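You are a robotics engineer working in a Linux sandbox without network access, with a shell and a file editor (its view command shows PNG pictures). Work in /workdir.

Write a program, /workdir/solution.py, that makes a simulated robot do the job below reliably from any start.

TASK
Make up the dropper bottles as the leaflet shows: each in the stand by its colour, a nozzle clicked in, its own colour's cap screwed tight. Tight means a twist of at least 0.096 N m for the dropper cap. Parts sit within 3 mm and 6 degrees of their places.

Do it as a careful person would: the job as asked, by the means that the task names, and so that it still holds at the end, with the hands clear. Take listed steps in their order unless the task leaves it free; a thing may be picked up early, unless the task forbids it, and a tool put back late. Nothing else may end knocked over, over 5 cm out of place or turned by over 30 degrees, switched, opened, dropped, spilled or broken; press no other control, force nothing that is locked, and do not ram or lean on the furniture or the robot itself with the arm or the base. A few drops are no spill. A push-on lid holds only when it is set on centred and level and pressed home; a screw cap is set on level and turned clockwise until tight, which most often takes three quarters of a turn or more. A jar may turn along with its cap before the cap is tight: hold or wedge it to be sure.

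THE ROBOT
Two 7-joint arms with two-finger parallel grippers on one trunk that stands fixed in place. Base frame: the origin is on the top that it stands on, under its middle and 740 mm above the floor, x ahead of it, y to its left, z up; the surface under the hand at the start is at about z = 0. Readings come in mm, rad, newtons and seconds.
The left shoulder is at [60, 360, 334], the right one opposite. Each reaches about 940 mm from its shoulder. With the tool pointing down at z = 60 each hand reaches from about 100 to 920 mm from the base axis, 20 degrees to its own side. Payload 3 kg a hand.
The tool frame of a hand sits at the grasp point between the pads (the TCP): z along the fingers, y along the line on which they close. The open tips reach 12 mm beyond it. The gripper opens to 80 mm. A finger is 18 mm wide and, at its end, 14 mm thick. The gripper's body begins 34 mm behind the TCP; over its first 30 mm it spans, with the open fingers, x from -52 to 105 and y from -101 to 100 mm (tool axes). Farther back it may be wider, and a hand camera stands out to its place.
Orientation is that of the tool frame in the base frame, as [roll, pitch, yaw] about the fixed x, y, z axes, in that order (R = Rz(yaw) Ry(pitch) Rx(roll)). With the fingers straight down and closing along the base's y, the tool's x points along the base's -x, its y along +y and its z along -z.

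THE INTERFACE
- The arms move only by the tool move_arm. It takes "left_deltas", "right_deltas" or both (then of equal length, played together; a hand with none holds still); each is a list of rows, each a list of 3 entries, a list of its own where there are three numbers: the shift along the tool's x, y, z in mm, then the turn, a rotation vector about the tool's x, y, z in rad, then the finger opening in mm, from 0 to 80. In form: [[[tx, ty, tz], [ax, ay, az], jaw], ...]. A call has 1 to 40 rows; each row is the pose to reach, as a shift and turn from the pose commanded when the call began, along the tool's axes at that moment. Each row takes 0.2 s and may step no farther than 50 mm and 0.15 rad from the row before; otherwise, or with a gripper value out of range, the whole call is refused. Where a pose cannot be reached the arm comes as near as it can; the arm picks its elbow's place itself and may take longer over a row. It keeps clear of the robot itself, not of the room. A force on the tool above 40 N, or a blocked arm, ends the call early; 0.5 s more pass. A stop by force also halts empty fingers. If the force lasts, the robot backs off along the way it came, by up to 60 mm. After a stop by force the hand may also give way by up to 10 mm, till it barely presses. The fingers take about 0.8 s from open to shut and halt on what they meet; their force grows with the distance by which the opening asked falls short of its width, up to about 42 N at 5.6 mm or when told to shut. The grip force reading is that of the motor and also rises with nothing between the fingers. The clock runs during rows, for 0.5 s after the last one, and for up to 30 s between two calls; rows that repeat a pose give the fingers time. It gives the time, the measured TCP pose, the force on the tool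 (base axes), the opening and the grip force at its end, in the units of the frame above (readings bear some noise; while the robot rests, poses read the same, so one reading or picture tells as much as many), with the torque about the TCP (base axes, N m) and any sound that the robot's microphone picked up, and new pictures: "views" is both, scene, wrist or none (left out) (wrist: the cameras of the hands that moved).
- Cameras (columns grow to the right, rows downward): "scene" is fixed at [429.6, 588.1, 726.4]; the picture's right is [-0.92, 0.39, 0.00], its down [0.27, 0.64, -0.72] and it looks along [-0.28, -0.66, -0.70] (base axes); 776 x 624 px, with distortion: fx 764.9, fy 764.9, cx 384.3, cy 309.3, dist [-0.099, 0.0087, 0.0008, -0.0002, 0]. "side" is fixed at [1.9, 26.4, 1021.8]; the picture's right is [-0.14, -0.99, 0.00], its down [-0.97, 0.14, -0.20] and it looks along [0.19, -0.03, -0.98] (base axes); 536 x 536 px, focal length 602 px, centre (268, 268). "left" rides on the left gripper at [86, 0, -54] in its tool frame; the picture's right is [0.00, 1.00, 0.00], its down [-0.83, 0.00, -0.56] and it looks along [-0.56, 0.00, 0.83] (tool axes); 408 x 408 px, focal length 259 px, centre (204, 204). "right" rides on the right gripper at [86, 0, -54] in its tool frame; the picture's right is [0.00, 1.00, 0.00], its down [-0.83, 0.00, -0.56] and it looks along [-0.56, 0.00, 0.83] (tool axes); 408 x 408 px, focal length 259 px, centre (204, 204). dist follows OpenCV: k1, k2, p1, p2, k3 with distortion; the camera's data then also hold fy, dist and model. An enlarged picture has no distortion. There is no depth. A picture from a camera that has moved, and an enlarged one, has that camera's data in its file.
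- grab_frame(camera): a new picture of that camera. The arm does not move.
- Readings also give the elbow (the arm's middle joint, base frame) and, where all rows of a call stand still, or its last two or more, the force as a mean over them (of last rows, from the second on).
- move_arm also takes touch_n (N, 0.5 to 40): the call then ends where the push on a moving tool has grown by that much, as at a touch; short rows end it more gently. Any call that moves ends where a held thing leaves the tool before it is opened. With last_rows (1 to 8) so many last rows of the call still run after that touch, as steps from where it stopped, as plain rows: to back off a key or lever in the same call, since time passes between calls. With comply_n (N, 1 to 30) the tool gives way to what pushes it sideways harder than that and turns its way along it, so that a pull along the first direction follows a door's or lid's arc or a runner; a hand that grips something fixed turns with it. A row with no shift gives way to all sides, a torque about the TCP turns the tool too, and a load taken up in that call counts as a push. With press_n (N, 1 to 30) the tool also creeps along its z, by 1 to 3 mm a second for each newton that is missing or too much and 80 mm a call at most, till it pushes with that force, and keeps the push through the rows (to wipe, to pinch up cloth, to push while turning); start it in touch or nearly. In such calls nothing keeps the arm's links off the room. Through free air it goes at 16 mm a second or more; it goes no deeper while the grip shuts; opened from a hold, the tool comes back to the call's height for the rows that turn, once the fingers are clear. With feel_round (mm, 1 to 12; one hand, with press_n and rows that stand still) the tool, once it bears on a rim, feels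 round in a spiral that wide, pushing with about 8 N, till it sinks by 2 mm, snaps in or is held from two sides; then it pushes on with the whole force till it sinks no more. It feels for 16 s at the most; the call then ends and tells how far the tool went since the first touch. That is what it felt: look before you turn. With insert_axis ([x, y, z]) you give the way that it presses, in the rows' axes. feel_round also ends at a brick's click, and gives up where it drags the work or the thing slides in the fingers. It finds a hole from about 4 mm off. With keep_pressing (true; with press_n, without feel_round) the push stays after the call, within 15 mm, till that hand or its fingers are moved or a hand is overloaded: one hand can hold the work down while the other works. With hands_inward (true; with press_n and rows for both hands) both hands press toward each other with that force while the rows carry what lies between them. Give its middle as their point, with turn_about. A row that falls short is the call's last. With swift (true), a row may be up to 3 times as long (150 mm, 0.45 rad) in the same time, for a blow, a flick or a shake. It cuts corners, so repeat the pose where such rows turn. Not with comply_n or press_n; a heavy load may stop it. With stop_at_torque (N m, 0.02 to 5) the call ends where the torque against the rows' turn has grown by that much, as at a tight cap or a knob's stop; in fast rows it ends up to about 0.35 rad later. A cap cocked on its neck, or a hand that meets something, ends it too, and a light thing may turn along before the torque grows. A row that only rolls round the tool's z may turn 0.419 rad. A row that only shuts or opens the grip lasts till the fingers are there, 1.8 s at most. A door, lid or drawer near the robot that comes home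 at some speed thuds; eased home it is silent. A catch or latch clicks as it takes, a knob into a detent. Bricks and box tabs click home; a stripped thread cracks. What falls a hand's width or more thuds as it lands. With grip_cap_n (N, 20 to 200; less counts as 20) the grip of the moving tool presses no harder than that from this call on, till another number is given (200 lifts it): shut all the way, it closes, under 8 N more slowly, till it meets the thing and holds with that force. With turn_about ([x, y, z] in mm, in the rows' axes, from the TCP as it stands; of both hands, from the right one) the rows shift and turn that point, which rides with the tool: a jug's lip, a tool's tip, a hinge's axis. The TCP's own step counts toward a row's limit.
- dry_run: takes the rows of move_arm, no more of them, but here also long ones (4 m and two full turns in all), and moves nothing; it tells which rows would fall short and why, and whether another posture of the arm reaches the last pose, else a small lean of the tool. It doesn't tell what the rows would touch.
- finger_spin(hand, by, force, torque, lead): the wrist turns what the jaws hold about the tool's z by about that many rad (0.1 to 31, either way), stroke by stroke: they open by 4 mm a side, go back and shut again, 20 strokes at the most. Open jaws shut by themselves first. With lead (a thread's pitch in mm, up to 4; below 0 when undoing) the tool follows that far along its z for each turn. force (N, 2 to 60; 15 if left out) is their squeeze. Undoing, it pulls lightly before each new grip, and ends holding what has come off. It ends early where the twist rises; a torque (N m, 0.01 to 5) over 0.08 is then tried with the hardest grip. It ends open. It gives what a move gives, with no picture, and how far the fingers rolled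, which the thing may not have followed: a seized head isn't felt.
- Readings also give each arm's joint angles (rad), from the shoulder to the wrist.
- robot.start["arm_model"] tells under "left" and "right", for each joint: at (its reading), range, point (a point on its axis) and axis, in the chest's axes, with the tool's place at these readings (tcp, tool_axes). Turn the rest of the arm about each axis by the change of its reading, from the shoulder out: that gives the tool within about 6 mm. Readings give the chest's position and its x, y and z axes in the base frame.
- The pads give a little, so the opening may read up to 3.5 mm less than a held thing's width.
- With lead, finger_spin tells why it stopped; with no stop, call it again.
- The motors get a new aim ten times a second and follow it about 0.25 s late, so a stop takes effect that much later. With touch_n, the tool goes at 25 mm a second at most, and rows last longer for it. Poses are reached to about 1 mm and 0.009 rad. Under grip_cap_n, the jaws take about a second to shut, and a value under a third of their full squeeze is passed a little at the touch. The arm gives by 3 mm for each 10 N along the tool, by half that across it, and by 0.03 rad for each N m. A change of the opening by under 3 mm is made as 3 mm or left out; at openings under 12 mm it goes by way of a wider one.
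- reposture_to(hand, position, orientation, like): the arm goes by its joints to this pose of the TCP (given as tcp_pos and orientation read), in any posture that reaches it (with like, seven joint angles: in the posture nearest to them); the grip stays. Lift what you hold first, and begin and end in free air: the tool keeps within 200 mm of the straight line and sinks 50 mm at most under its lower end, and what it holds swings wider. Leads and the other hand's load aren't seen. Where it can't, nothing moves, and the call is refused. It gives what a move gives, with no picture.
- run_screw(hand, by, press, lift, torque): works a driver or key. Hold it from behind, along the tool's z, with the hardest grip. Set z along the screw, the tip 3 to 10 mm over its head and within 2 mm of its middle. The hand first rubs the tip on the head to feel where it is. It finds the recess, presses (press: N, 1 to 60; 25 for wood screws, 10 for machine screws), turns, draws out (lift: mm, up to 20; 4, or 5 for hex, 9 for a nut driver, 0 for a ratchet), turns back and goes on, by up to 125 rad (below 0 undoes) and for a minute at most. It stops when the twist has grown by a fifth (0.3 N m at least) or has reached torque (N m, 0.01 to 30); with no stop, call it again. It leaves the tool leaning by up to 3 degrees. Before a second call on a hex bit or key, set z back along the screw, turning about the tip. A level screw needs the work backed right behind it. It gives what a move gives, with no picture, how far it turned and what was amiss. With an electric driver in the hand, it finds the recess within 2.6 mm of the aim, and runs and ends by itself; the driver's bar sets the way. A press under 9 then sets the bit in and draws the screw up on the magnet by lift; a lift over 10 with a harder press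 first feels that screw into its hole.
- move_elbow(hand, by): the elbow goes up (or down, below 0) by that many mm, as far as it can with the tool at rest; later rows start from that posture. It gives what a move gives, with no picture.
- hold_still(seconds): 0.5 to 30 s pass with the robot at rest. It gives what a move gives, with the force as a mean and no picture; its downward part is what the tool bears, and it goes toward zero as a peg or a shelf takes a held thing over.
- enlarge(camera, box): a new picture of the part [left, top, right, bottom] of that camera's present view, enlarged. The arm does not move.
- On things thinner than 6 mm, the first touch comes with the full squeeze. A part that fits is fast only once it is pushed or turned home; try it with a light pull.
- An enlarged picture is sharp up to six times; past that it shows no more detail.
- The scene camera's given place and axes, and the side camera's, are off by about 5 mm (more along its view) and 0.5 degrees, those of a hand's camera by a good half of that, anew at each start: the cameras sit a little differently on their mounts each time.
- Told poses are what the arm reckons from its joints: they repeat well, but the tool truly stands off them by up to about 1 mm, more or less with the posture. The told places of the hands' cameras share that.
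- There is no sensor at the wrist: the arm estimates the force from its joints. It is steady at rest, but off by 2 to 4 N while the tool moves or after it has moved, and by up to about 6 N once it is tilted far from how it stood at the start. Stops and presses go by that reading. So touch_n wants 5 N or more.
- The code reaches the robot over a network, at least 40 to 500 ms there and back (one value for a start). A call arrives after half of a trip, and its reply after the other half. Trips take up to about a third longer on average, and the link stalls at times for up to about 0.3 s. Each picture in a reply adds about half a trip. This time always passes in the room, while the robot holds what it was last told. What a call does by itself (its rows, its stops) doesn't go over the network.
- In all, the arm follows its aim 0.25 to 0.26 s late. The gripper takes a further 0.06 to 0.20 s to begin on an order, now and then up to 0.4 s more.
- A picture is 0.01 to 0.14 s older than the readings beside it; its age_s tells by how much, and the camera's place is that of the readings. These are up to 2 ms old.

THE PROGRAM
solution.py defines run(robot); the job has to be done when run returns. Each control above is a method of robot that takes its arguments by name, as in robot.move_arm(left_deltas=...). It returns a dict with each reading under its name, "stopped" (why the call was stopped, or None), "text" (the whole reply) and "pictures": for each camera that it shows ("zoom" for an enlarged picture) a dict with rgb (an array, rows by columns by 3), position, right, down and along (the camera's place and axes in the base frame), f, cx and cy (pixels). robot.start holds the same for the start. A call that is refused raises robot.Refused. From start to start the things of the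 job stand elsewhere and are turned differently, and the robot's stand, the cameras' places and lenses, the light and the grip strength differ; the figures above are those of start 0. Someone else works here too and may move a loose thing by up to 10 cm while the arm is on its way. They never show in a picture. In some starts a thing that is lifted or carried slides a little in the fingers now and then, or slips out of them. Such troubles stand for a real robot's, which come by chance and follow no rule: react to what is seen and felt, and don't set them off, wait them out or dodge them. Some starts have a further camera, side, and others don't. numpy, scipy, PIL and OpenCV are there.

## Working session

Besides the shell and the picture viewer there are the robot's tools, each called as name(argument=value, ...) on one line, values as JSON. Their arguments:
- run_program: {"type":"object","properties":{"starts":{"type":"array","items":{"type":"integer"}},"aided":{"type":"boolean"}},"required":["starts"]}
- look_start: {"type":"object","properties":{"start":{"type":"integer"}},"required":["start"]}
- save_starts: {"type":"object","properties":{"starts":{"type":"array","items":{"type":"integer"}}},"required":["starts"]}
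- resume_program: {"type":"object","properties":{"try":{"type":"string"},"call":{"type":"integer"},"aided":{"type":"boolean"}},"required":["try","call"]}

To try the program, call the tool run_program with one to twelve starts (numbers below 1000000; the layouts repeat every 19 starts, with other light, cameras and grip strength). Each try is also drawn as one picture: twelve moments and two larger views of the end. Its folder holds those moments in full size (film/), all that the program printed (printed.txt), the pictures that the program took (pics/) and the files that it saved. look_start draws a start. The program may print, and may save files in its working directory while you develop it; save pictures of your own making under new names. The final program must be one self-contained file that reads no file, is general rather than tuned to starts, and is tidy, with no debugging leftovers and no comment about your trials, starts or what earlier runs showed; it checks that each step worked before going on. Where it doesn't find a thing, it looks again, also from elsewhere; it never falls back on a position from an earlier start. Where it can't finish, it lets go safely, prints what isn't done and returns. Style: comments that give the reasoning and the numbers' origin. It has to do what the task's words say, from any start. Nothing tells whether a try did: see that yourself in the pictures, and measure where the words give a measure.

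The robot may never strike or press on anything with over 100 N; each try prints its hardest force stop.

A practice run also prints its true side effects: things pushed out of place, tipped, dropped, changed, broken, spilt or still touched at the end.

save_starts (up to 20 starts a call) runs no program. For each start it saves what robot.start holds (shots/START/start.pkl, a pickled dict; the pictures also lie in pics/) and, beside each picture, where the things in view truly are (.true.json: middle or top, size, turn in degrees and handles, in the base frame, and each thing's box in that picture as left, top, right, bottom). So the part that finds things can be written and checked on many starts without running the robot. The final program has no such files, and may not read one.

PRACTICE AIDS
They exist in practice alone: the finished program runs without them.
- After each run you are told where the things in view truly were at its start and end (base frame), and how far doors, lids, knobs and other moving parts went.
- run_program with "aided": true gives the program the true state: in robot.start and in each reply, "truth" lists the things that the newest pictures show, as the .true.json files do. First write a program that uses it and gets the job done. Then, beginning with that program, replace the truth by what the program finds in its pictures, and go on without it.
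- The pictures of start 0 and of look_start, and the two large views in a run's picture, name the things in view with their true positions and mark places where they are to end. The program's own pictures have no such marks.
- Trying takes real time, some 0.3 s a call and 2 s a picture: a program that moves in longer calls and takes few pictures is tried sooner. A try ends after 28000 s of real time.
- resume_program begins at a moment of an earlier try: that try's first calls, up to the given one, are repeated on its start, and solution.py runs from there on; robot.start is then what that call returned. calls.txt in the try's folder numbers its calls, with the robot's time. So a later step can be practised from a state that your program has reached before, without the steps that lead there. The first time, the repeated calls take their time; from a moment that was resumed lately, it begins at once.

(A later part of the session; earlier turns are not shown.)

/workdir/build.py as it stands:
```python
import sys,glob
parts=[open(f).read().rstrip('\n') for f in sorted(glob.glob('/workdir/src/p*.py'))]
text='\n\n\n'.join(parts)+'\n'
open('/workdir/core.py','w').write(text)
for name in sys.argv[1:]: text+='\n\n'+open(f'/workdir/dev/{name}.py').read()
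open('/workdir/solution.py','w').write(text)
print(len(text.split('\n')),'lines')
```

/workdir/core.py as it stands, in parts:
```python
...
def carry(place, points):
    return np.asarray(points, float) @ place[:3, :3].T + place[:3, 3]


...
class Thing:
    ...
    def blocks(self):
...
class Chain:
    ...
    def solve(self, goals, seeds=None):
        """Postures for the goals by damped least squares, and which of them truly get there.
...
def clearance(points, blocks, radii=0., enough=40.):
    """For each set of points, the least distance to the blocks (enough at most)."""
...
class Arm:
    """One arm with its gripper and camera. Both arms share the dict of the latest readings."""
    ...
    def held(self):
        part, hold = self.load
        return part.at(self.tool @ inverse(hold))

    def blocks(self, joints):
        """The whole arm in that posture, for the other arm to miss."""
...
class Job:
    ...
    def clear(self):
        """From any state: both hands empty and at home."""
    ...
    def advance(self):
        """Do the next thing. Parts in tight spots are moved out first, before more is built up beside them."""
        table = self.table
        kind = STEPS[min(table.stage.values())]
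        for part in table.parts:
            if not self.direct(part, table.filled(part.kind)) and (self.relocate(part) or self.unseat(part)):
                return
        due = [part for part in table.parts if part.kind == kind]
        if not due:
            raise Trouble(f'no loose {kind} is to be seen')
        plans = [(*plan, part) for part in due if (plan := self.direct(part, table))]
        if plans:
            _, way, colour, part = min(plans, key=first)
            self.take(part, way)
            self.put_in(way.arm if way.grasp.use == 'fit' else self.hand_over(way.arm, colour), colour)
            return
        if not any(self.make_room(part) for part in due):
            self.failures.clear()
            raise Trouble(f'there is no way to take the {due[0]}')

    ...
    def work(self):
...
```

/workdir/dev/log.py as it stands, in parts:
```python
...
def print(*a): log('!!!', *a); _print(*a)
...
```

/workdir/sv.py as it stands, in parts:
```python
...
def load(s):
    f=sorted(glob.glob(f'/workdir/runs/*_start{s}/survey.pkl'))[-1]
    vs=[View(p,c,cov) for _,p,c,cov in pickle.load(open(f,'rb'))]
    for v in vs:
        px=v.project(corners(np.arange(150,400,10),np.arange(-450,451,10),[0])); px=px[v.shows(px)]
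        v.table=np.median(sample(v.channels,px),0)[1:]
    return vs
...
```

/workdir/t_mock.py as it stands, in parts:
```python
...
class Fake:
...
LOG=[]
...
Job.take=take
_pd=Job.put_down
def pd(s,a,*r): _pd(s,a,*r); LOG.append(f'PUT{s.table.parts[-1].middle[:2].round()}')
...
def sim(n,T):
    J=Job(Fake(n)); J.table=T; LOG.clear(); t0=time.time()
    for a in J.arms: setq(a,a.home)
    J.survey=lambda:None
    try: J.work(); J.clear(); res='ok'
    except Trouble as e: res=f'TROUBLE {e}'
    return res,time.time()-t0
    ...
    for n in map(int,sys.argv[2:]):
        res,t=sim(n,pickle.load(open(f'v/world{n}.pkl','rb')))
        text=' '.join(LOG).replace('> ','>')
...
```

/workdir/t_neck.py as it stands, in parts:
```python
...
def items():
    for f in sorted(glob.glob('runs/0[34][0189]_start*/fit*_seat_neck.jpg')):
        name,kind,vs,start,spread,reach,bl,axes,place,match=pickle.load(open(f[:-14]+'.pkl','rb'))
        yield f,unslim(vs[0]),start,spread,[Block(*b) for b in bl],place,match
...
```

```bash
cd /workdir && cat > t_load.py <<'EOF'
import sys, inspect, importlib
if sys.argv[1]=='old':
    import solution_066 as core; sys.modules['core']=core
import t_mock as M
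from t_mock import *
STATE={}
def dense(part):
    out=[]
    for piece in part.shape.pieces:
        z0,z1=piece[:,2].min(),piece[:,2].max()
        lo,hi=piece[piece[:,2]<z0+4],piece[piece[:,2]>z1-4]
        out.append(piece)
        for z in np.arange(z0+3,z1-2,3):
            p=(lo if z<(z0+z1)/2 else hi).copy(); p[:,2]=z; out.append(p[::2])
    return np.vstack(out)
_setq=M.setq
def audit(a,q):
    _setq(a,q); J=STATE.get('J')
    if not J or not a.load: return
    names=[f.function for f in inspect.stack(0)[1:9]]
    phase=next((n for n in names if n in ('take','hand_over','put_in','put_down','clear','park')),'?')+('/travel' if 'travel' in names else '')
    T=J.table; but=list(J.pending) if phase.startswith('put_in') else []
    if phase=='put_in' and a.load[0].kind=='bottle': but.append(T.stand)
    pts=carry(a.held.place,dense(a.load[0]))
    room=clearance(pts[None],T.blocks(*but))[0]
    key=phase; STATE['min'][key]=min(STATE['min'].get(key,(99,'')),(round(float(room),1),a.load[0].kind))
def follow(a,poses,**k):
    for p in poses:
        q,ok=a.chain.solve([p],a.joints); audit(a,q[0])
def repose(a,qs):
    for q in qs: audit(a,q)
core.Arm.follow=follow; core.Arm.repose=repose
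for n in map(int,sys.argv[2:]):
    J=core.Job(Fake(n)); J.table=pickle.load(open(f'v/world{n}.pkl','rb')); LOG.clear(); STATE.update(J=J,min={})
    for a in J.arms: _setq(a,a.home)
    J.survey=lambda:None
    try: J.work(); J.clear(); res='ok'
    except core.Trouble as e: res=f'TROUBLE {e}'
    print(n,res,{k:v for k,v in STATE['min'].items() if v[0]<12},flush=True)
EOF
head -12 sv.py
W="0 1 2 3 4 5 6 7 8 9 10 11 12 13 14 15 16 17 37"
(OMP_NUM_THREADS=1 timeout 560 python t_load.py old $W > /tmp/old.txt 2>&1 &) ; OMP_NUM_THREADS=1 timeout 560 python t_load.py new $W > /tmp/new.txt 2>&1; sleep 5; echo OLD; cat /tmp/old.txt; echo NEW; cat /tmp/new.txt
```

```text
import pickle,glob,numpy as np,cv2,time
from core import *
from layouts import truth
np.set_printoptions(precision=2,suppress=True,linewidth=170)
def load(s):
    f=sorted(glob.glob(f'/workdir/runs/*_start{s}/survey.pkl'))[-1]
    vs=[View(p,c,cov) for _,p,c,cov in pickle.load(open(f,'rb'))]
    for v in vs:
        px=v.project(corners(np.arange(150,400,10),np.arange(-450,451,10),[0])); px=px[v.shows(px)]
        v.table=np.median(sample(v.channels,px),0)[1:]
    return vs
def tr(s,name): return [t for t in truth(s) if name in t['name']]
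OLD
Traceback (most recent call last):
  File "/workdir/t_load.py", line 37, in <module>
    try: J.work(); J.clear(); res='ok'
         ~~~~~~^^
  File "/workdir/solution_066.py", line 2182, in work
    self.advance()
    ~~~~~~~~~~~~^^
  File "/workdir/solution_066.py", line 1802, in advance
    if not self.direct(part, table.filled(part.kind)) and (self.relocate(part) or self.unseat(part)):
           ~~~~~~~~~~~^^^^^^^^^^^^^^^^^^^^^^^^^^^^^^^
  File "/workdir/solution_066.py", line 1787, in direct
    ways = self.ways(part, DIRECT, table)
  File "/workdir/solution_066.py", line 1772, in ways
    for way in ways_to_take(arm, part, options[start:start + 300], table.blocks(part) + self.idle(arm)):
                                                                   ~~~~~~~~~~~~^^^^^^
  File "/workdir/solution_066.py", line 1168, in blocks
    return MAST + FEET + self.bumps + seen + [Block(shift(wall + 500), (500, 2000, 2000))]
                         ^^^^^^^^^^
AttributeError: 'Table' object has no attribute 'bumps'
NEW
Traceback (most recent call last):
  File "/workdir/t_load.py", line 37, in <module>
    try: J.work(); J.clear(); res='ok'
         ~~~~~~^^
  File "/workdir/core.py", line 2184, in work
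    self.advance()
    ~~~~~~~~~~~~^^
  File "/workdir/core.py", line 1804, in advance
    if not self.direct(part, table.filled(part.kind)) and (self.relocate(part) or self.unseat(part)):
           ~~~~~~~~~~~^^^^^^^^^^^^^^^^^^^^^^^^^^^^^^^
  File "/workdir/core.py", line 1789, in direct
    ways = self.ways(part, DIRECT, table)
  File "/workdir/core.py", line 1774, in ways
    for way in ways_to_take(arm, part, options[start:start + 300], table.blocks(part) + self.idle(arm)):
                                                                   ~~~~~~~~~~~~^^^^^^
  File "/workdir/core.py", line 1168, in blocks
    return MAST + FEET + self.bumps + seen + [Block(shift(wall + 500), (500, 2000, 2000))]
                         ^^^^^^^^^^
AttributeError: 'Table' object has no attribute 'bumps'
```

```bash
cd /workdir && sed -n '/^class Table/,/def seat/p' core.py; ls -la v/world*.pkl | awk '{print $6,$7,$8,$9}' | head -40; grep -l "world" *.py
```

```text
class Table:
    """What is where, and how many of the steps each colour has had."""

    def __init__(self):
        self.leaflet = self.clutter = self.stand = self.holder = self.dots = self.free = None
        self.parts, self.bumps = [], []
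        self.stage = dict.fromkeys(COLOURS, 0)

    @property
    def fixtures(self):
        return [thing for thing in (self.stand, self.holder) if thing]

    def seat(self, kind, colour):
Dec 28 06:41 v/world0.pkl
Dec 28 06:41 v/world1.pkl
Dec 28 06:42 v/world10.pkl
Dec 28 06:42 v/world11.pkl
Dec 29 01:30 v/world12.pkl
Dec 29 01:30 v/world13.pkl
Dec 29 01:30 v/world14.pkl
Dec 29 01:30 v/world15.pkl
Dec 29 01:30 v/world16.pkl
Dec 29 01:30 v/world17.pkl
Dec 29 01:30 v/world19.pkl
Dec 28 06:41 v/world2.pkl
Dec 29 01:30 v/world22.pkl
Dec 29 01:30 v/world23.pkl
Dec 29 01:30 v/world24.pkl
Dec 29 01:30 v/world26.pkl
Dec 29 01:30 v/world27.pkl
Dec 29 01:30 v/world29.pkl
Dec 28 06:41 v/world3.pkl
Dec 29 01:30 v/world30.pkl
Dec 29 01:30 v/world33.pkl
Dec 29 01:30 v/world34.pkl
Dec 29 01:30 v/world35.pkl
Dec 29 01:30 v/world37.pkl
Dec 28 06:41 v/world4.pkl
Dec 28 06:41 v/world5.pkl
Dec 28 06:41 v/world6.pkl
Dec 28 06:42 v/world7.pkl
Dec 28 06:42 v/world8.pkl
Dec 28 06:42 v/world9.pkl
mkw2.py
mkworlds.py
t_fall.py
t_find.py
t_load.py
t_map.py
t_mock.py
t_moved.py
t_plan.py
t_route.py
t_why.py
```

```bash
cd /workdir && sed -i "s/LOG.clear(); STATE.update/J.table.__dict__.setdefault('bumps',[]); LOG.clear(); STATE.update/" t_load.py
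W="19 1 2 22 23 24 6 26 27 9 29 30 12 13 14 15 16 17 37"
(OMP_NUM_THREADS=1 timeout 560 python t_load.py old $W > /tmp/old.txt 2>&1 &) ; OMP_NUM_THREADS=1 timeout 560 python t_load.py new $W > /tmp/new.txt 2>&1; sleep 8; echo OLD; cat /tmp/old.txt; echo NEW; cat /tmp/new.txt
```

```text
OLD
there is no free way for the left arm; planning anew
19 ok {'take': (1.7, 'nozzle')}
Traceback (most recent call last):
  File "/workdir/t_load.py", line 37, in <module>
    try: J.work(); J.clear(); res='ok'
         ~~~~~~^^
  File "/workdir/solution_066.py", line 2182, in work
    self.advance()
    ~~~~~~~~~~~~^^
  File "/workdir/solution_066.py", line 1802, in advance
    if not self.direct(part, table.filled(part.kind)) and (self.relocate(part) or self.unseat(part)):
           ~~~~~~~~~~~^^^^^^^^^^^^^^^^^^^^^^^^^^^^^^^
  File "/workdir/solution_066.py", line 1787, in direct
    ways = self.ways(part, DIRECT, table)
  File "/workdir/solution_066.py", line 1772, in ways
    for way in ways_to_take(arm, part, options[start:start + 300], table.blocks(part) + self.idle(arm)):
               ~~~~~~~~~~~~^^^^^^^^^^^^^^^^^^^^^^^^^^^^^^^^^^^^^^^^^^^^^^^^^^^^^^^^^^^^^^^^^^^^^^^^^^^^
  File "/workdir/solution_066.py", line 1397, in ways_to_take
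    joints, costs = postures(arm, [approach_path(grasp.on(part)) for grasp in options],
                    ~~~~~~~~^^^^^^^^^^^^^^^^^^^^^^^^^^^^^^^^^^^^^^^^^^^^^^^^^^^^^^^^^^^
  File "/workdir/solution_066.py", line 1370, in postures
    fingers, hand = hand_room(tools[alive], openings[alive], blocks)
                    ~~~~~~~~~^^^^^^^^^^^^^^^^^^^^^^^^^^^^^^^^^^^^^^^
  File "/workdir/solution_066.py", line 1350, in hand_room
    rooms = [np.minimum(clearance(points, blocks), clearance(points, BASES) - GUARD) for points in (fingers, hand)]
                        ~~~~~~~~~^^^^^^^^^^^^^^^^
  File "/workdir/solution_066.py", line 668, in clearance
    near = block.distance(middles) < extents + room
           ~~~~~~~~~~~~~~^^^^^^^^^
  File "/workdir/solution_066.py", line 967, in distance
    aside = np.minimum(self.rest[cells], self.box[cells] + np.interp(height, (0, 130), (25, 0)))
                       ^^^^^^^^^
AttributeError: 'Clutter' object has no attribute 'rest'
NEW
there is no free way for the left arm; planning anew
19 ok {'take': (1.7, 'nozzle')}
Traceback (most recent call last):
  File "/workdir/t_load.py", line 37, in <module>
    try: J.work(); J.clear(); res='ok'
         ~~~~~~^^
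  File "/workdir/core.py", line 2184, in work
    self.advance()
    ~~~~~~~~~~~~^^
  File "/workdir/core.py", line 1804, in advance
    if not self.direct(part, table.filled(part.kind)) and (self.relocate(part) or self.unseat(part)):
           ~~~~~~~~~~~^^^^^^^^^^^^^^^^^^^^^^^^^^^^^^^
  File "/workdir/core.py", line 1789, in direct
    ways = self.ways(part, DIRECT, table)
  File "/workdir/core.py", line 1774, in ways
    for way in ways_to_take(arm, part, options[start:start + 300], table.blocks(part) + self.idle(arm)):
               ~~~~~~~~~~~~^^^^^^^^^^^^^^^^^^^^^^^^^^^^^^^^^^^^^^^^^^^^^^^^^^^^^^^^^^^^^^^^^^^^^^^^^^^^
  File "/workdir/core.py", line 1397, in ways_to_take
    joints, costs = postures(arm, [approach_path(grasp.on(part)) for grasp in options],
                    ~~~~~~~~^^^^^^^^^^^^^^^^^^^^^^^^^^^^^^^^^^^^^^^^^^^^^^^^^^^^^^^^^^^
  File "/workdir/core.py", line 1370, in postures
    fingers, hand = hand_room(tools[alive], openings[alive], blocks)
                    ~~~~~~~~~^^^^^^^^^^^^^^^^^^^^^^^^^^^^^^^^^^^^^^^
  File "/workdir/core.py", line 1350, in hand_room
    rooms = [np.minimum(clearance(points, blocks), clearance(points, BASES) - GUARD) for points in (fingers, hand)]
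                        ~~~~~~~~~^^^^^^^^^^^^^^^^
  File "/workdir/core.py", line 668, in clearance
    near = block.distance(middles) < extents + room
           ~~~~~~~~~~~~~~^^^^^^^^^
  File "/workdir/core.py", line 967, in distance
    aside = np.minimum(self.rest[cells], self.box[cells] + np.interp(height, (0, 130), (25, 0)))
                       ^^^^^^^^^
AttributeError: 'Clutter' object has no attribute 'rest'
```

```bash
cd /workdir && cat mkw2.py | head -30
W="22 23 24 26 27 29 30 12 13 14 15 16 17 37"
(OMP_NUM_THREADS=1 timeout 560 python t_load.py old $W > /tmp/old.txt 2>&1 &) ; OMP_NUM_THREADS=1 timeout 560 python t_load.py new $W > /tmp/new.txt 2>&1; sleep 8; echo OLD; cat /tmp/old.txt; echo NEW; cat /tmp/new.txt
```

```text
from sv import *
import sys
for d in sys.argv[1:]:
    n=int(d.split('start')[1]); vs,stage,dots=views_of(f'runs/{d}/survey1.pkl'); T=Table(); T.read(vs)
    if T.missing(): T.search(vs)
    print(n,T.missing()); pickle.dump(T,open(f'v/world{n}.pkl','wb'))
OLD
22 ok {'take': (5.2, 'nozzle')}
23 ok {'take': (7.4, 'nozzle')}
24 ok {}
26 ok {'take': (6.3, 'nozzle')}
27 ok {'take': (2.0, 'nozzle')}
29 ok {'hand_over/travel': (-0.5, 'cap'), 'hand_over': (1.6, 'cap')}
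30 ok {}
12 ok {'take': (6.0, 'nozzle')}
13 ok {}
14 ok {'take': (7.9, 'nozzle')}
15 ok {}
16 ok {'take': (0.4, 'nozzle')}
NEW
22 ok {'take': (5.2, 'nozzle')}
23 ok {'take': (7.4, 'nozzle')}
24 ok {}
26 ok {'take': (6.3, 'nozzle')}
27 ok {'take': (2.0, 'nozzle')}
29 ok {}
30 ok {}
12 ok {'take': (6.0, 'nozzle')}
13 ok {}
14 ok {'take': (7.9, 'nozzle')}
15 ok {}
16 ok {'take': (0.4, 'nozzle')}
```

```bash
cd /workdir && cat > dev/touch.py <<'EOF'
def run(robot):
    print(robot.start['text'])
    r = robot.hold_still(seconds=1.0)
    print({k: v for k, v in r.items() if k.startswith('right')})
    r = robot.grab_frame(camera='right')
    for t in r.get('truth', []): print(t)
    robot.enlarge(camera='right', box=[140, 150, 270, 280])
    r = robot.grab_frame(camera='scene')
    for t in r.get('truth', []): print(t)
EOF
python build.py touch; (OMP_NUM_THREADS=1 timeout 900 python t_load.py new 17 37 33 34 35 > /tmp/new2.txt 2>&1 &); echo started
```

```text
2224 lines
started
```

resume_program(try="068_start103", call=621, aided=true)

```text
start 103: the program ran to its end; ended at 942 s after 4 calls; force stops 0; side effects: dropper red cap is still touched; picture: runs/069_start103/film.png
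truly, at the start (base frame, mm): bottle stand middle [308.0, 86.0, 13.0], turned -114.0 degrees; paint bottle middle [171.0, 193.0, 39.0], turned -74.0 degrees; paint bottle middle [406.0, 269.0, 39.0], turned 73.0 degrees; paint bottle middle [272.0, 264.0, 39.0], turned -114.0 degrees; dropper nozzle middle [285.0, -229.0, 6.0], turned -44.0 degrees; dropper cap middle [547.0, -246.0, 13.0], turned 102.0 degrees; dropper nozzle middle [281.0, -77.0, 26.0], turned -86.0 degrees; dropper cap middle [180.0, -154.0, 13.0], turned -73.0 degrees; dropper nozzle middle [355.0, -53.0, 6.0], turned 23.0 degrees; dropper cap middle [391.0, -203.0, 13.0], turned -80.0 degrees; dropper leaflet middle [592.0, 146.0, 133.0], turned -85.0 degrees; paint pot middle [630.0, -370.0, 44.0], turned -93.0 degrees; box lid middle [595.0, 560.0, 147.0], turned -90.0 degrees; nozzle holder middle [281.0, -77.0, 8.0], turned -86.0 degrees; paint pot middle [580.0, -460.0, 44.0], turned -66.0 degrees; storage box middle [595.0, 560.0, 76.0], turned -90.0 degrees
truly, at the end (base frame, mm): bottle stand middle [309.0, 87.0, 13.0], turned -114.0 degrees; paint bottle middle [344.0, 142.0, 43.0], turned 66.0 degrees; paint bottle middle [318.0, 83.0, 43.0], turned 66.0 degrees; paint bottle middle [292.0, 24.0, 43.0], turned -114.0 degrees; dropper nozzle middle [343.0, 141.0, 92.0], turned -147.0 degrees; dropper cap middle [343.0, 142.0, 115.0], turned -123.0 degrees; dropper nozzle middle [292.0, 24.0, 92.0], turned -84.0 degrees; dropper cap middle [180.0, -154.0, 13.0], turned -73.0 degrees; dropper nozzle middle [318.0, 83.0, 92.0], turned -114.0 degrees; dropper cap middle [391.0, -203.0, 13.0], turned -80.0 degrees; dropper leaflet middle [592.0, 146.0, 133.0], turned -85.0 degrees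; nozzle holder middle [281.0, -80.0, 8.0], turned -89.0 degrees
 'dropper nozzle', 'centre': [292.0, 24.0, 92.0], 'size': [17.0, 17.0, 33.0], 'yaw': -84.0, 'tilt': 0, 'foot_top_z': [75.0, 108.0]}
{'name': 'dropper cap', 'centre': [180.0, -154.0, 13.0], 'size': [26.0, 26.0, 43.0], 'yaw': -73.0, 'tilt': 90, 'foot_top_z': [0.0, 26.0]}
{'name': 'dropper nozzle', 'centre': [318.0, 83.0, 92.0], 'size': [17.0, 17.0, 33.0], 'yaw': -114.0, 'tilt': 0, 'foot_top_z': [75.0, 108.0]}
{'name': 'dropper cap', 'centre': [391.0, -203.0, 13.0], 'size': [26.0, 26.0, 43.0], 'yaw': -80.0, 'tilt': 90, 'foot_top_z': [0.0, 26.0]}
{'name': 'dropper leaflet', 'centre': [592.0, 146.0, 133.0], 'size': [420.0, 193.0, 265.0], 'yaw': -85.0, 'tilt': 0, 'foot_top_z': [0.0, 265.0]}
{'name': 'nozzle holder', 'centre': [281.0, -80.0, 8.0], 'size': [50.0, 135.0, 16.0], 'yaw': -89.0, 'tilt': 0, 'foot_top_z': [0.0, 16.0]}
{'name': 'bottle stand', 'centre': [309.0, 87.0, 13.0], 'size': [210.0, 86.0, 26.0], 'yaw': -114.0, 'tilt': 0, 'foot_top_z': [0.0, 26.0]}
{'name': 'paint bottle', 'centre': [344.0, 142.0, 43.0], 'size': [34.0, 34.0, 78.0], 'yaw': 66.0, 'tilt': 0, 'foot_top_z': [4.0, 82.0]}
{'name': 'paint bottle', 'centre': [318.0, 83.0, 43.0], 'size': [34.0, 34.0, 78.0], 'yaw': 66.0, 'tilt': 0, 'foot_top_z': [4.0, 82.0]}
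{'name': 'paint bottle', 'centre': [292.0, 24.0, 43.0], 'size': [34.0, 34.0, 78.0], 'yaw': -114.0, 'tilt': 0, 'foot_top_z': [4.0, 82.0]}
{'name': 'dropper nozzle', 'centre': [343.0, 141.0, 92.0], 'size': [17.0, 17.0, 33.0], 'yaw': -147.0, 'tilt': 2, 'foot_top_z': [75.0, 108.0]}
{'name': 'dropper cap', 'centre': [343.0, 142.0, 115.0], 'size': [26.0, 26.0, 43.0], 'yaw': -123.0, 'tilt': 1, 'foot_top_z': [93.0, 137.0]}
{'name': 'dropper nozzle', 'centre': [292.0, 24.0, 92.0], 'size': [17.0, 17.0, 33.0], 'yaw': -84.0, 'tilt': 0, 'foot_top_z': [75.0, 108.0]}
{'name': 'dropper cap', 'centre': [180.0, -154.0, 13.0], 'size': [26.0, 26.0, 43.0], 'yaw': -73.0, 'tilt': 90, 'foot_top_z': [0.0, 26.0]}
{'name': 'dropper nozzle', 'centre': [318.0, 83.0, 92.0], 'size': [17.0, 17.0, 33.0], 'yaw': -114.0, 'tilt': 0, 'foot_top_z': [75.0, 108.0]}
{'name': 'dropper cap', 'centre': [391.0, -203.0, 13.0], 'size': [26.0, 26.0, 43.0], 'yaw': -80.0, 'tilt': 90, 'foot_top_z': [0.0, 26.0]}
{'name': 'dropper leaflet', 'centre': [592.0, 146.0, 133.0], 'size': [420.0, 193.0, 265.0], 'yaw': -85.0, 'tilt': 0, 'foot_top_z': [0.0, 265.0]}
{'name': 'nozzle holder', 'centre': [281.0, -80.0, 8.0], 'size': [50.0, 135.0, 16.0], 'yaw': -89.0, 'tilt': 0, 'foot_top_z': [0.0, 16.0]}
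```

```bash
cd /workdir && python build.py && cut -c1-700 runs/069_start103/printed.txt | head -40; ls runs/069_start103/pics; cat /tmp/new2.txt
```

```text
2213 lines
t: 938.7
left_tcp_pos: [319.9, 400.2, 610.2]
left_orientation: [3.14, -0.296, 3.14]
left_contact_force: [1.8, -0.2, 1.0]
left_moment: [-0.13, 0.01, 0.04]
left_grip_width: 35.1
left_grasp_force: 0.1
left_joint angles: [-0.108, -0.583, -0.003, 1.859, -0.045, 2.159, -0.134]
left_elbow: [-44.0, 349.0, 642.9]
right_tcp_pos: [344.1, 140.3, 131.5]
right_orientation: [-3.142, 0.0, 1.147]
right_contact_force: [-0.8, -0.7, -0.6]
right_moment: [0.03, -0.07, 0.08]
right_grip_width: 25.4
right_grasp_force: 17.3
right_joint angles: [0.986, 0.375, 0.068, 2.129, -0.04, 0.639, -3.206]
right_elbow: [161.9, -195.9, 598.0]
right joints allow a turn about the tool's z of: [5.934, -1.047]
chest position: [0.0, -0.0, 333.8]
chest axes: [[1.0, 0.0, 0.0], [0.0, 1.0, 0.0], [0.0, 0.0, 1.0]]
stopped in row 3 (right hand): the force on the tool changed by as much as was asked; the commanded pose now lies on the row's line, as far along as the tool got
{'right_tcp_pos': [343.1, 140.7, 132.0], 'right_orientation': [-3.142, 0.0, 1.147], 'right_contact_force': [-0.4, -0.1, -0.8], 'right_mean force': [-0.52, -0.36, -0.71], 'right_moment': [-0.01, 0.0, 0.12], 'right_grip_width': 25.4, 'right_grasp_force': 17.1, 'right_joint angles': [0.986, 0.374, 0.07, 2.129, -0.042, 0.639, -3.204], 'right_elbow': [160.9, -197.0, 598.2]}
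{'name': 'bottle stand', 'centre': [309.0, 87.0, 13.0], 'size': [210.0, 86.0, 26.0], 'yaw': -114.0, 'tilt': 0, 'foot_top_z': [0.0, 26.0]}
{'name': 'paint bottle', 'centre': [344.0, 142.0, 43.0], 'size': [34.0, 34.0, 78.0], 'yaw': 66.0, 'tilt': 0, 'foot_top_z': [4.0, 82.0]}
{'name': 'paint bottle', 'centre': [318.0, 83.0, 43.0], 'size': [34.0, 34.0, 78.0], 'yaw': 66.0, 'tilt': 0, 'foot_top_z': [4.0, 82.0]}
{'name': 'paint bottle', 'centre': [292.0, 24.0, 43.0], 'size': [34.0, 34.0, 78.0], 'yaw': -114.0, 'tilt': 0, 'foot_top_z': [4.0, 82.0]}
{'name': 'dropper nozzle', 'centre': [343.0, 141.0, 92.0], 'size': [17.0, 17.0, 33.0], 'yaw': -147.0, 'tilt': 2, 'foot_top_z': [75.0, 108.0]}
{'name': 'dropper cap', 'centre': [343.0, 142.0, 115.0], 'size': [26.0, 26.0, 43.0], 'yaw': -123.0, 'tilt': 1, 'foot_top_z': [93.0, 137.0]}
{'name': 'dropper nozzle', 'centre': [292.0, 24.0, 92.0], 'size': [17.0, 17.0, 33.0], 'yaw': -84.0, 'tilt': 0, 'foot_top_z': [75.0, 108.0]}
{'name': 'dropper cap', 'centre': [180.0, -154.0, 13.0], 'size': [26.0, 26.0, 43.0], 'yaw': -73.0, 'tilt': 90, 'foot_top_z': [0.0, 26.0]}
{'name': 'dropper nozzle', 'centre': [318.0, 83.0, 92.0], 'size': [17.0, 17.0, 33.0], 'yaw': -114.0, 'tilt': 0, 'foot_top_z': [75.0, 108.0]}
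{'name': 'dropper cap', 'centre': [391.0, -203.0, 13.0], 'size': [26.0, 26.0, 43.0], 'yaw': -80.0, 'tilt': 90, 'foot_top_z': [0.0, 26.0]}
{'name': 'dropper leaflet', 'centre': [592.0, 146.0, 133.0], 'size': [420.0, 193.0, 265.0], 'yaw': -85.0, 'tilt': 0, 'foot_top_z': [0.0, 265.0]}
{'name': 'nozzle holder', 'centre': [281.0, -80.0, 8.0], 'size': [50.0, 135.0, 16.0], 'yaw': -89.0, 'tilt': 0, 'foot_top_z': [0.0, 16.0]}
{'name': 'bottle stand', 'centre': [309.0, 87.0, 13.0], 'size': [210.0, 86.0, 26.0], 'yaw': -114.0, 'tilt': 0, 'foot_top_z': [0.0, 26.0]}
{'name': 'paint bottle', 'centre': [344.0, 142.0, 43.0], 'size': [34.0, 34.0, 78.0], 'yaw': 66.0, 'tilt': 0, 'foot_top_z': [4.0, 82.0]}
{'name': 'paint bottle', 'centre': [318.0, 83.0, 43.0], 'size': [34.0, 34.0, 78.0], 'yaw': 66.0, 'tilt': 0, 'foot_top_z': [4.0, 82.0]}
{'name': 'paint bottle', 'centre': [292.0, 24.0, 43.0], 'size': [34.0, 34.0, 78.0], 'yaw': -114.0, 'tilt': 0, 'foot_top_z': [4.0, 82.0]}
{'name': 'dropper nozzle', 'centre': [343.0, 141.0, 92.0], 'size': [17.0, 17.0, 33.0], 'yaw': -147.0, 'tilt': 2, 'foot_top_z': [75.0, 108.0]}
{'name': 'dropper cap', 'centre': [343.0, 142.0, 115.0], 'size': [26.0, 26.0, 43.0], 'yaw': -123.0, 'tilt': 1, 'foot_top_z': [93.0, 137.0]}
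678_right.json
678_right.png
679_zoom.json
679_zoom.png
680_scene.json
680_scene.png
17 ok {}
37 ok {'take': (7.6, 'nozzle')}
33 ok {'take': (8.0, 'nozzle')}
34 ok {}
35 ok {'take': (0.6, 'nozzle')}
```

View /workdir/runs/069_start103/pics/679_zoom.png

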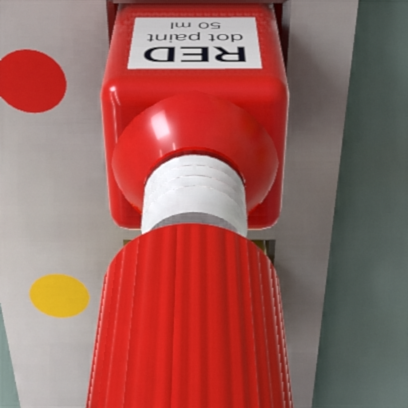

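```bash
cd /workdir && grep -n -A26 "def check_hold" solution.py; grep -n -A25 "def measure_held" solution.py; md5sum solution.py
```

```text
1693:    def check_hold(self, arm, planned):
1694-        """Measure the arm's hold of its load. A part that has slid is not safe to put in; it is to be taken anew."""
1695-        part, view = arm.load[0], arm.look(arm.held.middle, arm.held.shape.radius + 8)
1696-        place, taken = self.measure_held(arm, [view]), arm.tool @ inverse(planned)
1697-        if has_slid(taken, place):
1698-            arm.load = part, inverse(place) @ arm.tool
1699-            raise Changed(f'the {part} has slid in the {arm.name} hand')
1700-        # One view tells depth poorly. It was taken to 0.3 mm, and if it has crept since, then downward.
1701-        spread = (0.2, 0.5, 2, 0.005, 0.006, 0.005) if planned[2, 2] < -0.9 else (1, 0.5, 1, 0.005, 0.01, 0.005)
1702-        place, _ = fit([view], part.shape, taken, spread, 3, finger_blocks(arm.tool, arm.opening), arm.tool[:3, :3])
1703-        return inverse(place) @ arm.tool
1704-
1705-    def measure_seat(self, arm, kind, colour):
1706-        """Where a part has to go: by the stand for a bottle, else by the bottle's neck or its nozzle."""
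1707-        seat, stand = self.table.seat(kind, colour), self.table.stand
1708-        if kind == 'bottle':
1709-            views = [arm.look(stand.middle, 125), arm.look(seat[:3, 3] + (0, 0, STAND_HEIGHT), 50)]
1710-            place, blocks = stand.place, blocks_of(self.table.things(stand) + [arm.held])
1711-            for reach in (7, 3):
1712-                place, match = fit(views, STAND, place, FLAT, reach, blocks)
1713-            if match < 0.4:
1714-                raise Trouble('the stand is no longer where it was')
1715-            stand.place = place
1716-            return self.table.seat(kind, colour)
1717-        below = STEPS[STEPS.index(kind) - 1]
1718-        place = self.look_at_seat(arm, below, colour, self.table.seat(below, colour), 3, 0)
1719-        if place is None:
1678:    def measure_held(self, holder, views):
1679-        """Fit the holder's load. The pads fix it along their y, but it may have slid or swung between them."""
1680-        part, axes = holder.held, holder.tool[:3, :3]
1681-        blocks = finger_blocks(holder.tool, holder.opening)
1682-        best = 0, None
1683-        for x, z, swing in [(0, 0, 0), *itertools.product((0, -4, 4), (0, -5, 5), (0, -0.2, 0.2))]:
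1684-            start = holder.tool @ shift(x, 0, z) @ turn(Y * swing) @ inverse(holder.load[1])
1685-            place, match = fit(views, part.shape, start, (3, 1, 3, 0.02, 0.1, 0.02), 3, blocks, axes)
1686-            best = max(best, (match, place), key=first)
1687-            if match > 0.7 and not has_slid(part.place, place):
1688-                break
1689-        if best[0] < 0.4:
1690-            raise Trouble(f'the {part} is not to be seen in the {holder.name} hand')
1691-        return best[1]
1692-
1693-    def check_hold(self, arm, planned):
1694-        """Measure the arm's hold of its load. A part that has slid is not safe to put in; it is to be taken anew."""
1695-        part, view = arm.load[0], arm.look(arm.held.middle, arm.held.shape.radius + 8)
1696-        place, taken = self.measure_held(arm, [view]), arm.tool @ inverse(planned)
1697-        if has_slid(taken, place):
1698-            arm.load = part, inverse(place) @ arm.tool
1699-            raise Changed(f'the {part} has slid in the {arm.name} hand')
1700-        # One view tells depth poorly. It was taken to 0.3 mm, and if it has crept since, then downward.
1701-        spread = (0.2, 0.5, 2, 0.005, 0.006, 0.005) if planned[2, 2] < -0.9 else (1, 0.5, 1, 0.005, 0.01, 0.005)
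1702-        place, _ = fit([view], part.shape, taken, spread, 3, finger_blocks(arm.tool, arm.opening), arm.tool[:3, :3])
1703-        return inverse(place) @ arm.tool
a926c16d33431a1cbe1d7a2b687fcb74  solution.py
```

```bash
cd /workdir && cp -r src src_bak_070 && diff solution_066.py solution.py; tail -3 solution.py; ls -d runs/*_start{108,109,110,111,112,114,115,116,117,118,119,120,121,122,123,124,125,126,132} 2>&1 | grep -v "No such"; echo checked
```

```text
1442a1443,1444
>     # The load sticks out of the fingers, and at this height it could tip a bottle. The 15 mm allow for a slide.
>     costs[clearance(placed(places, part.shape.middle[None]), blocks, part.shape.radius) < 15] = np.inf
            print(setback)
    left = [f'{colour} {kind}' for colour in COLOURS for kind in job.table.due(colour)]
    print('Not done: ' + ', '.join(left) if left else 'All three bottles are made up.')
checked
```

run_program(starts=[124,115,108,116,121,109])

```text
start 124: the program ran to its end; ended at 1346 s after 948 calls; force stops 0; side effects: none; picture: runs/070_start124/film.png
truly, at the start (base frame, mm): bottle stand middle [356.0, 26.0, 13.0], turned -106.0 degrees; paint bottle middle [271.0, 301.0, 39.0], turned 19.0 degrees; paint bottle middle [270.0, 212.0, 39.0], turned -111.0 degrees; paint bottle middle [213.0, 81.0, 39.0], turned 143.0 degrees; dropper nozzle middle [124.0, -143.0, 6.0], turned -149.0 degrees; dropper cap middle [245.0, -280.0, 13.0], turned -18.0 degrees; dropper nozzle middle [372.0, -265.0, 6.0], turned -121.0 degrees; dropper cap middle [373.0, -328.0, 13.0], turned -51.0 degrees; dropper nozzle middle [437.0, -164.0, 6.0], turned 49.0 degrees; dropper cap middle [206.0, -139.0, 13.0], turned -156.0 degrees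; dropper leaflet middle [608.0, -112.0, 133.0], turned -91.0 degrees; nozzle holder middle [330.0, -175.0, 8.0], turned -90.0 degrees; paint pot middle [630.0, -470.0, 44.0], turned -93.0 degrees; paint pot middle [580.0, -560.0, 44.0], turned -66.0 degrees; box lid middle [595.0, 460.0, 147.0], turned -90.0 degrees
truly, at the end (base frame, mm): bottle stand middle [357.0, 27.0, 13.0], turned -106.0 degrees; paint bottle middle [385.0, 86.0, 43.0], turned -18.0 degrees; paint bottle middle [367.0, 24.0, 43.0], turned -107.0 degrees; paint bottle middle [349.0, -37.0, 43.0], turned 163.0 degrees; dropper nozzle middle [367.0, 24.0, 92.0], turned 180.0 degrees; dropper cap middle [385.0, 86.0, 90.0], turned 58.0 degrees; dropper nozzle middle [385.0, 86.0, 92.0], turned 178.0 degrees; dropper cap middle [367.0, 24.0, 90.0], turned 62.0 degrees; dropper nozzle middle [349.0, -37.0, 92.0], turned 163.0 degrees; dropper cap middle [349.0, -37.0, 90.0], turned 43.0 degrees
All three bottles are made up.

start 115: the program ran to its end; ended at 1316 s after 1009 calls; force stops 0; side effects: none; picture: runs/070_start115/film.png
truly, at the start (base frame, mm): bottle stand middle [350.0, 29.0, 13.0], turned 48.0 degrees; paint bottle middle [245.0, 188.0, 39.0], turned -118.0 degrees; paint bottle middle [421.0, 212.0, 39.0], turned 36.0 degrees; paint bottle middle [121.0, 53.0, 39.0], turned 84.0 degrees; dropper nozzle middle [203.0, -149.0, 6.0], turned -25.0 degrees; dropper cap middle [411.0, -350.0, 13.0], turned -57.0 degrees; dropper nozzle middle [296.0, -118.0, 6.0], turned -177.0 degrees; dropper cap middle [142.0, -183.0, 13.0], turned 129.0 degrees; dropper nozzle middle [413.0, -217.0, 6.0], turned 133.0 degrees; dropper cap middle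 [222.0, -266.0, 13.0], turned -81.0 degrees; dropper leaflet middle [587.0, -85.0, 133.0], turned -85.0 degrees; nozzle holder middle [330.0, -175.0, 8.0], turned -90.0 degrees; paint pot middle [630.0, -470.0, 44.0], turned -93.0 degrees; box lid middle [595.0, 460.0, 147.0], turned -90.0 degrees; paint pot middle [580.0, -560.0, 44.0], turned -66.0 degrees; storage box middle [595.0, 460.0, 76.0], turned -90.0 degrees
truly, at the end (base frame, mm): bottle stand middle [351.0, 29.0, 13.0], turned 48.0 degrees; paint bottle middle [301.0, -11.0, 43.0], turned -133.0 degrees; paint bottle middle [344.0, 36.0, 43.0], turned 48.0 degrees; paint bottle middle [386.0, 84.0, 43.0], turned 138.0 degrees; dropper nozzle middle [301.0, -11.0, 92.0], turned -178.0 degrees; dropper cap middle [301.0, -11.0, 90.0], turned -148.0 degrees; dropper nozzle middle [344.0, 36.0, 92.0], turned 168.0 degrees; dropper cap middle [344.0, 36.0, 90.0], turned 64.0 degrees; dropper nozzle middle [386.0, 84.0, 92.0], turned -56.0 degrees; dropper cap middle [386.0, 84.0, 90.0], turned 33.0 degrees
All three bottles are made up.

start 108: the program ran to its end; ended at 1185 s after 941 calls; force stops 0; side effects: none; picture: runs/070_start108/film.png
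truly, at the start (base frame, mm): bottle stand middle [347.0, 10.0, 13.0], turned 175.0 degrees; paint bottle middle [306.0, 234.0, 39.0], turned 9.0 degrees; paint bottle middle [415.0, 122.0, 39.0], turned 102.0 degrees; paint bottle middle [105.0, 166.0, 39.0], turned -155.0 degrees; dropper nozzle middle [220.0, -94.0, 6.0], turned -177.0 degrees; dropper cap middle [378.0, -291.0, 13.0], turned 127.0 degrees; dropper nozzle middle [329.0, -106.0, 6.0], turned 152.0 degrees; dropper cap middle [130.0, -102.0, 13.0], turned 87.0 degrees; dropper nozzle middle [429.0, -138.0, 6.0], turned 37.0 degrees; dropper cap middle [304.0, -230.0, 22.0], turned -92.0 degrees; dropper leaflet middle [590.0, -45.0, 133.0], turned -84.0 degrees; nozzle holder middle [330.0, -175.0, 8.0], turned -90.0 degrees; paint pot middle [630.0, -470.0, 44.0], turned -93.0 degrees; box lid middle [595.0, 460.0, 147.0], turned -90.0 degrees; paint pot middle [580.0, -560.0, 44.0], turned -66.0 degrees; storage box middle [595.0, 460.0, 76.0], turned -90.0 degrees
truly, at the end (base frame, mm): bottle stand middle [348.0, 11.0, 13.0], turned 175.0 degrees; paint bottle middle [412.0, -5.0, 43.0], turned -5.0 degrees; paint bottle middle [347.0, 0.0, 43.0], turned 84.0 degrees; paint bottle middle [284.0, 7.0, 43.0], turned -95.0 degrees; dropper nozzle middle [284.0, 7.0, 92.0], turned -171.0 degrees; dropper cap middle [412.0, -5.0, 90.0], turned 43.0 degrees; dropper nozzle middle [412.0, -6.0, 92.0], turned 160.0 degrees; dropper cap middle [347.0, 0.0, 90.0], turned 53.0 degrees; dropper nozzle middle [347.0, 0.0, 92.0], turned -51.0 degrees; dropper cap middle [284.0, 7.0, 90.0], turned -82.0 degrees
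All three bottles are made up.

start 116: the program ran to its end; ended at 1468 s after 1031 calls; force stops 0; side effects: none; picture: runs/070_start116/film.png
truly, at the start (base frame, mm): bottle stand middle [368.0, 42.0, 13.0], turned -118.0 degrees; paint bottle middle [329.0, 236.0, 39.0], turned -64.0 degrees; paint bottle middle [436.0, 192.0, 39.0], turned 87.0 degrees; paint bottle middle [234.0, 31.0, 39.0], turned 86.0 degrees; dropper nozzle middle [148.0, -57.0, 6.0], turned -152.0 degrees; dropper cap middle [386.0, -292.0, 13.0], turned 40.0 degrees; dropper nozzle middle [343.0, -211.0, 6.0], turned -112.0 degrees; dropper cap middle [274.0, -299.0, 13.0], turned 141.0 degrees; dropper nozzle middle [431.0, -164.0, 6.0], turned -180.0 degrees; dropper cap middle [215.0, -213.0, 13.0], turned -67.0 degrees; box lid middle [595.0, 460.0, 147.0], turned -90.0 degrees; dropper leaflet middle [599.0, 19.0, 133.0], turned -86.0 degrees; storage box middle [595.0, 460.0, 76.0], turned -90.0 degrees; paint pot middle [630.0, -470.0, 44.0], turned -93.0 degrees; nozzle holder middle [330.0, -175.0, 8.0], turned -90.0 degrees; paint pot middle [580.0, -560.0, 44.0], turned -66.0 degrees
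truly, at the end (base frame, mm): bottle stand middle [369.0, 43.0, 13.0], turned -118.0 degrees; paint bottle middle [408.0, 94.0, 43.0], turned -28.0 degrees; paint bottle middle [378.0, 38.0, 43.0], turned 150.0 degrees; paint bottle middle [348.0, -19.0, 43.0], turned 152.0 degrees; dropper nozzle middle [348.0, -19.0, 92.0], turned 165.0 degrees; dropper cap middle [408.0, 94.0, 90.0], turned 45.0 degrees; dropper nozzle middle [378.0, 38.0, 92.0], turned 59.0 degrees; dropper cap middle [378.0, 38.0, 90.0], turned 44.0 degrees; dropper nozzle middle [408.0, 94.0, 92.0], turned 169.0 degrees; dropper cap middle [348.0, -19.0, 90.0], turned 52.0 degrees
All three bottles are made up.

start 121: the program ran to its end; ended at 1318 s after 899 calls; force stops 0; side effects: none; picture: runs/070_start121/film.png
truly, at the start (base frame, mm): bottle stand middle [291.0, 14.0, 13.0], turned 177.0 degrees; paint bottle middle [403.0, 207.0, 39.0], turned -21.0 degrees; paint bottle middle [341.0, 150.0, 39.0], turned -157.0 degrees; paint bottle middle [232.0, 210.0, 39.0], turned -87.0 degrees; dropper nozzle middle [123.0, -116.0, 6.0], turned 164.0 degrees; dropper cap middle [373.0, -278.0, 13.0], turned 129.0 degrees; dropper nozzle middle [250.0, -136.0, 6.0], turned -109.0 degrees; dropper cap middle [233.0, -269.0, 13.0], turned -67.0 degrees; dropper nozzle middle [437.0, -191.0, 26.0], turned -83.0 degrees; dropper cap middle [247.0, -203.0, 13.0], turned 78.0 degrees; dropper leaflet middle [566.0, 70.0, 133.0], turned -87.0 degrees; paint pot middle [630.0, -470.0, 44.0], turned -93.0 degrees; paint pot middle [580.0, -560.0, 44.0], turned -66.0 degrees; box lid middle [595.0, 460.0, 147.0], turned -90.0 degrees; storage box middle [595.0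, 460.0, 76.0], turned -90.0 degrees; nozzle holder middle [393.0, -196.0, 8.0], turned -83.0 degrees
truly, at the end (base frame, mm): bottle stand middle [291.0, 16.0, 13.0], turned 177.0 degrees; paint bottle middle [355.0, 2.0, 43.0], turned -3.0 degrees; paint bottle middle [291.0, 5.0, 43.0], turned 177.0 degrees; paint bottle middle [227.0, 9.0, 43.0], turned -5.0 degrees; dropper nozzle middle [291.0, 6.0, 92.0], turned 178.0 degrees; dropper cap middle [355.0, 2.0, 90.0], turned 57.0 degrees; dropper nozzle middle [355.0, 2.0, 92.0], turned 177.0 degrees; dropper cap middle [291.0, 5.0, 90.0], turned 50.0 degrees; dropper nozzle middle [227.0, 9.0, 92.0], turned -85.0 degrees; dropper cap middle [227.0, 9.0, 90.0], turned 70.0 degrees
All three bottles are made up.

start 109: the program ran to its end; ended at 1762 s after 1203 calls; force stops 0; side effects: none; picture: runs/070_start109/film.png
truly, at the start (base frame, mm): bottle stand middle [261.0, -43.0, 13.0], turned -38.0 degrees; paint bottle middle [84.0, 151.0, 39.0], turned 86.0 degrees; paint bottle middle [488.0, 154.0, 39.0], turned -69.0 degrees; paint bottle middle [207.0, 181.0, 39.0], turned 83.0 degrees; dropper nozzle middle [153.0, -246.0, 6.0], turned -154.0 degrees; dropper cap middle [346.0, -383.0, 13.0], turned -106.0 degrees; dropper nozzle middle [405.0, -276.0, 6.0], turned -156.0 degrees; dropper cap middle [246.0, -323.0, 13.0], turned 138.0 degrees; dropper nozzle middle [368.0, -183.0, 6.0], turned 44.0 degrees; dropper cap middle [412.0, -222.0, 13.0], turned 138.0 degrees; paint pot middle [630.0, -520.0, 44.0], turned -93.0 degrees; dropper leaflet middle [563.0, -108.0, 133.0], turned -87.0 degrees; paint pot middle [580.0, -610.0, 44.0], turned -66.0 degrees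; box lid middle [595.0, 410.0, 147.0], turned -90.0 degrees; storage box middle [595.0, 410.0, 76.0], turned -90.0 degrees; nozzle holder middle [292.0, -216.0, 8.0], turned -93.0 degrees
truly, at the end (base frame, mm): bottle stand middle [262.0, -43.0, 13.0], turned -38.0 degrees; paint bottle middle [217.0, 5.0, 43.0], turned 142.0 degrees; paint bottle middle [268.0, -35.0, 43.0], turned -129.0 degrees; paint bottle middle [318.0, -74.0, 43.0], turned 142.0 degrees; dropper nozzle middle [268.0, -35.0, 92.0], turned 144.0 degrees; dropper cap middle [217.0, 5.0, 90.0], turned 170.0 degrees; dropper nozzle middle [217.0, 5.0, 92.0], turned -172.0 degrees; dropper cap middle [268.0, -35.0, 90.0], turned -175.0 degrees; dropper nozzle middle [318.0, -74.0, 92.0], turned 136.0 degrees; dropper cap middle [318.0, -74.0, 90.0], turned 51.0 degrees
the red cap is no longer where it was; looking again
All three bottles are made up.
```

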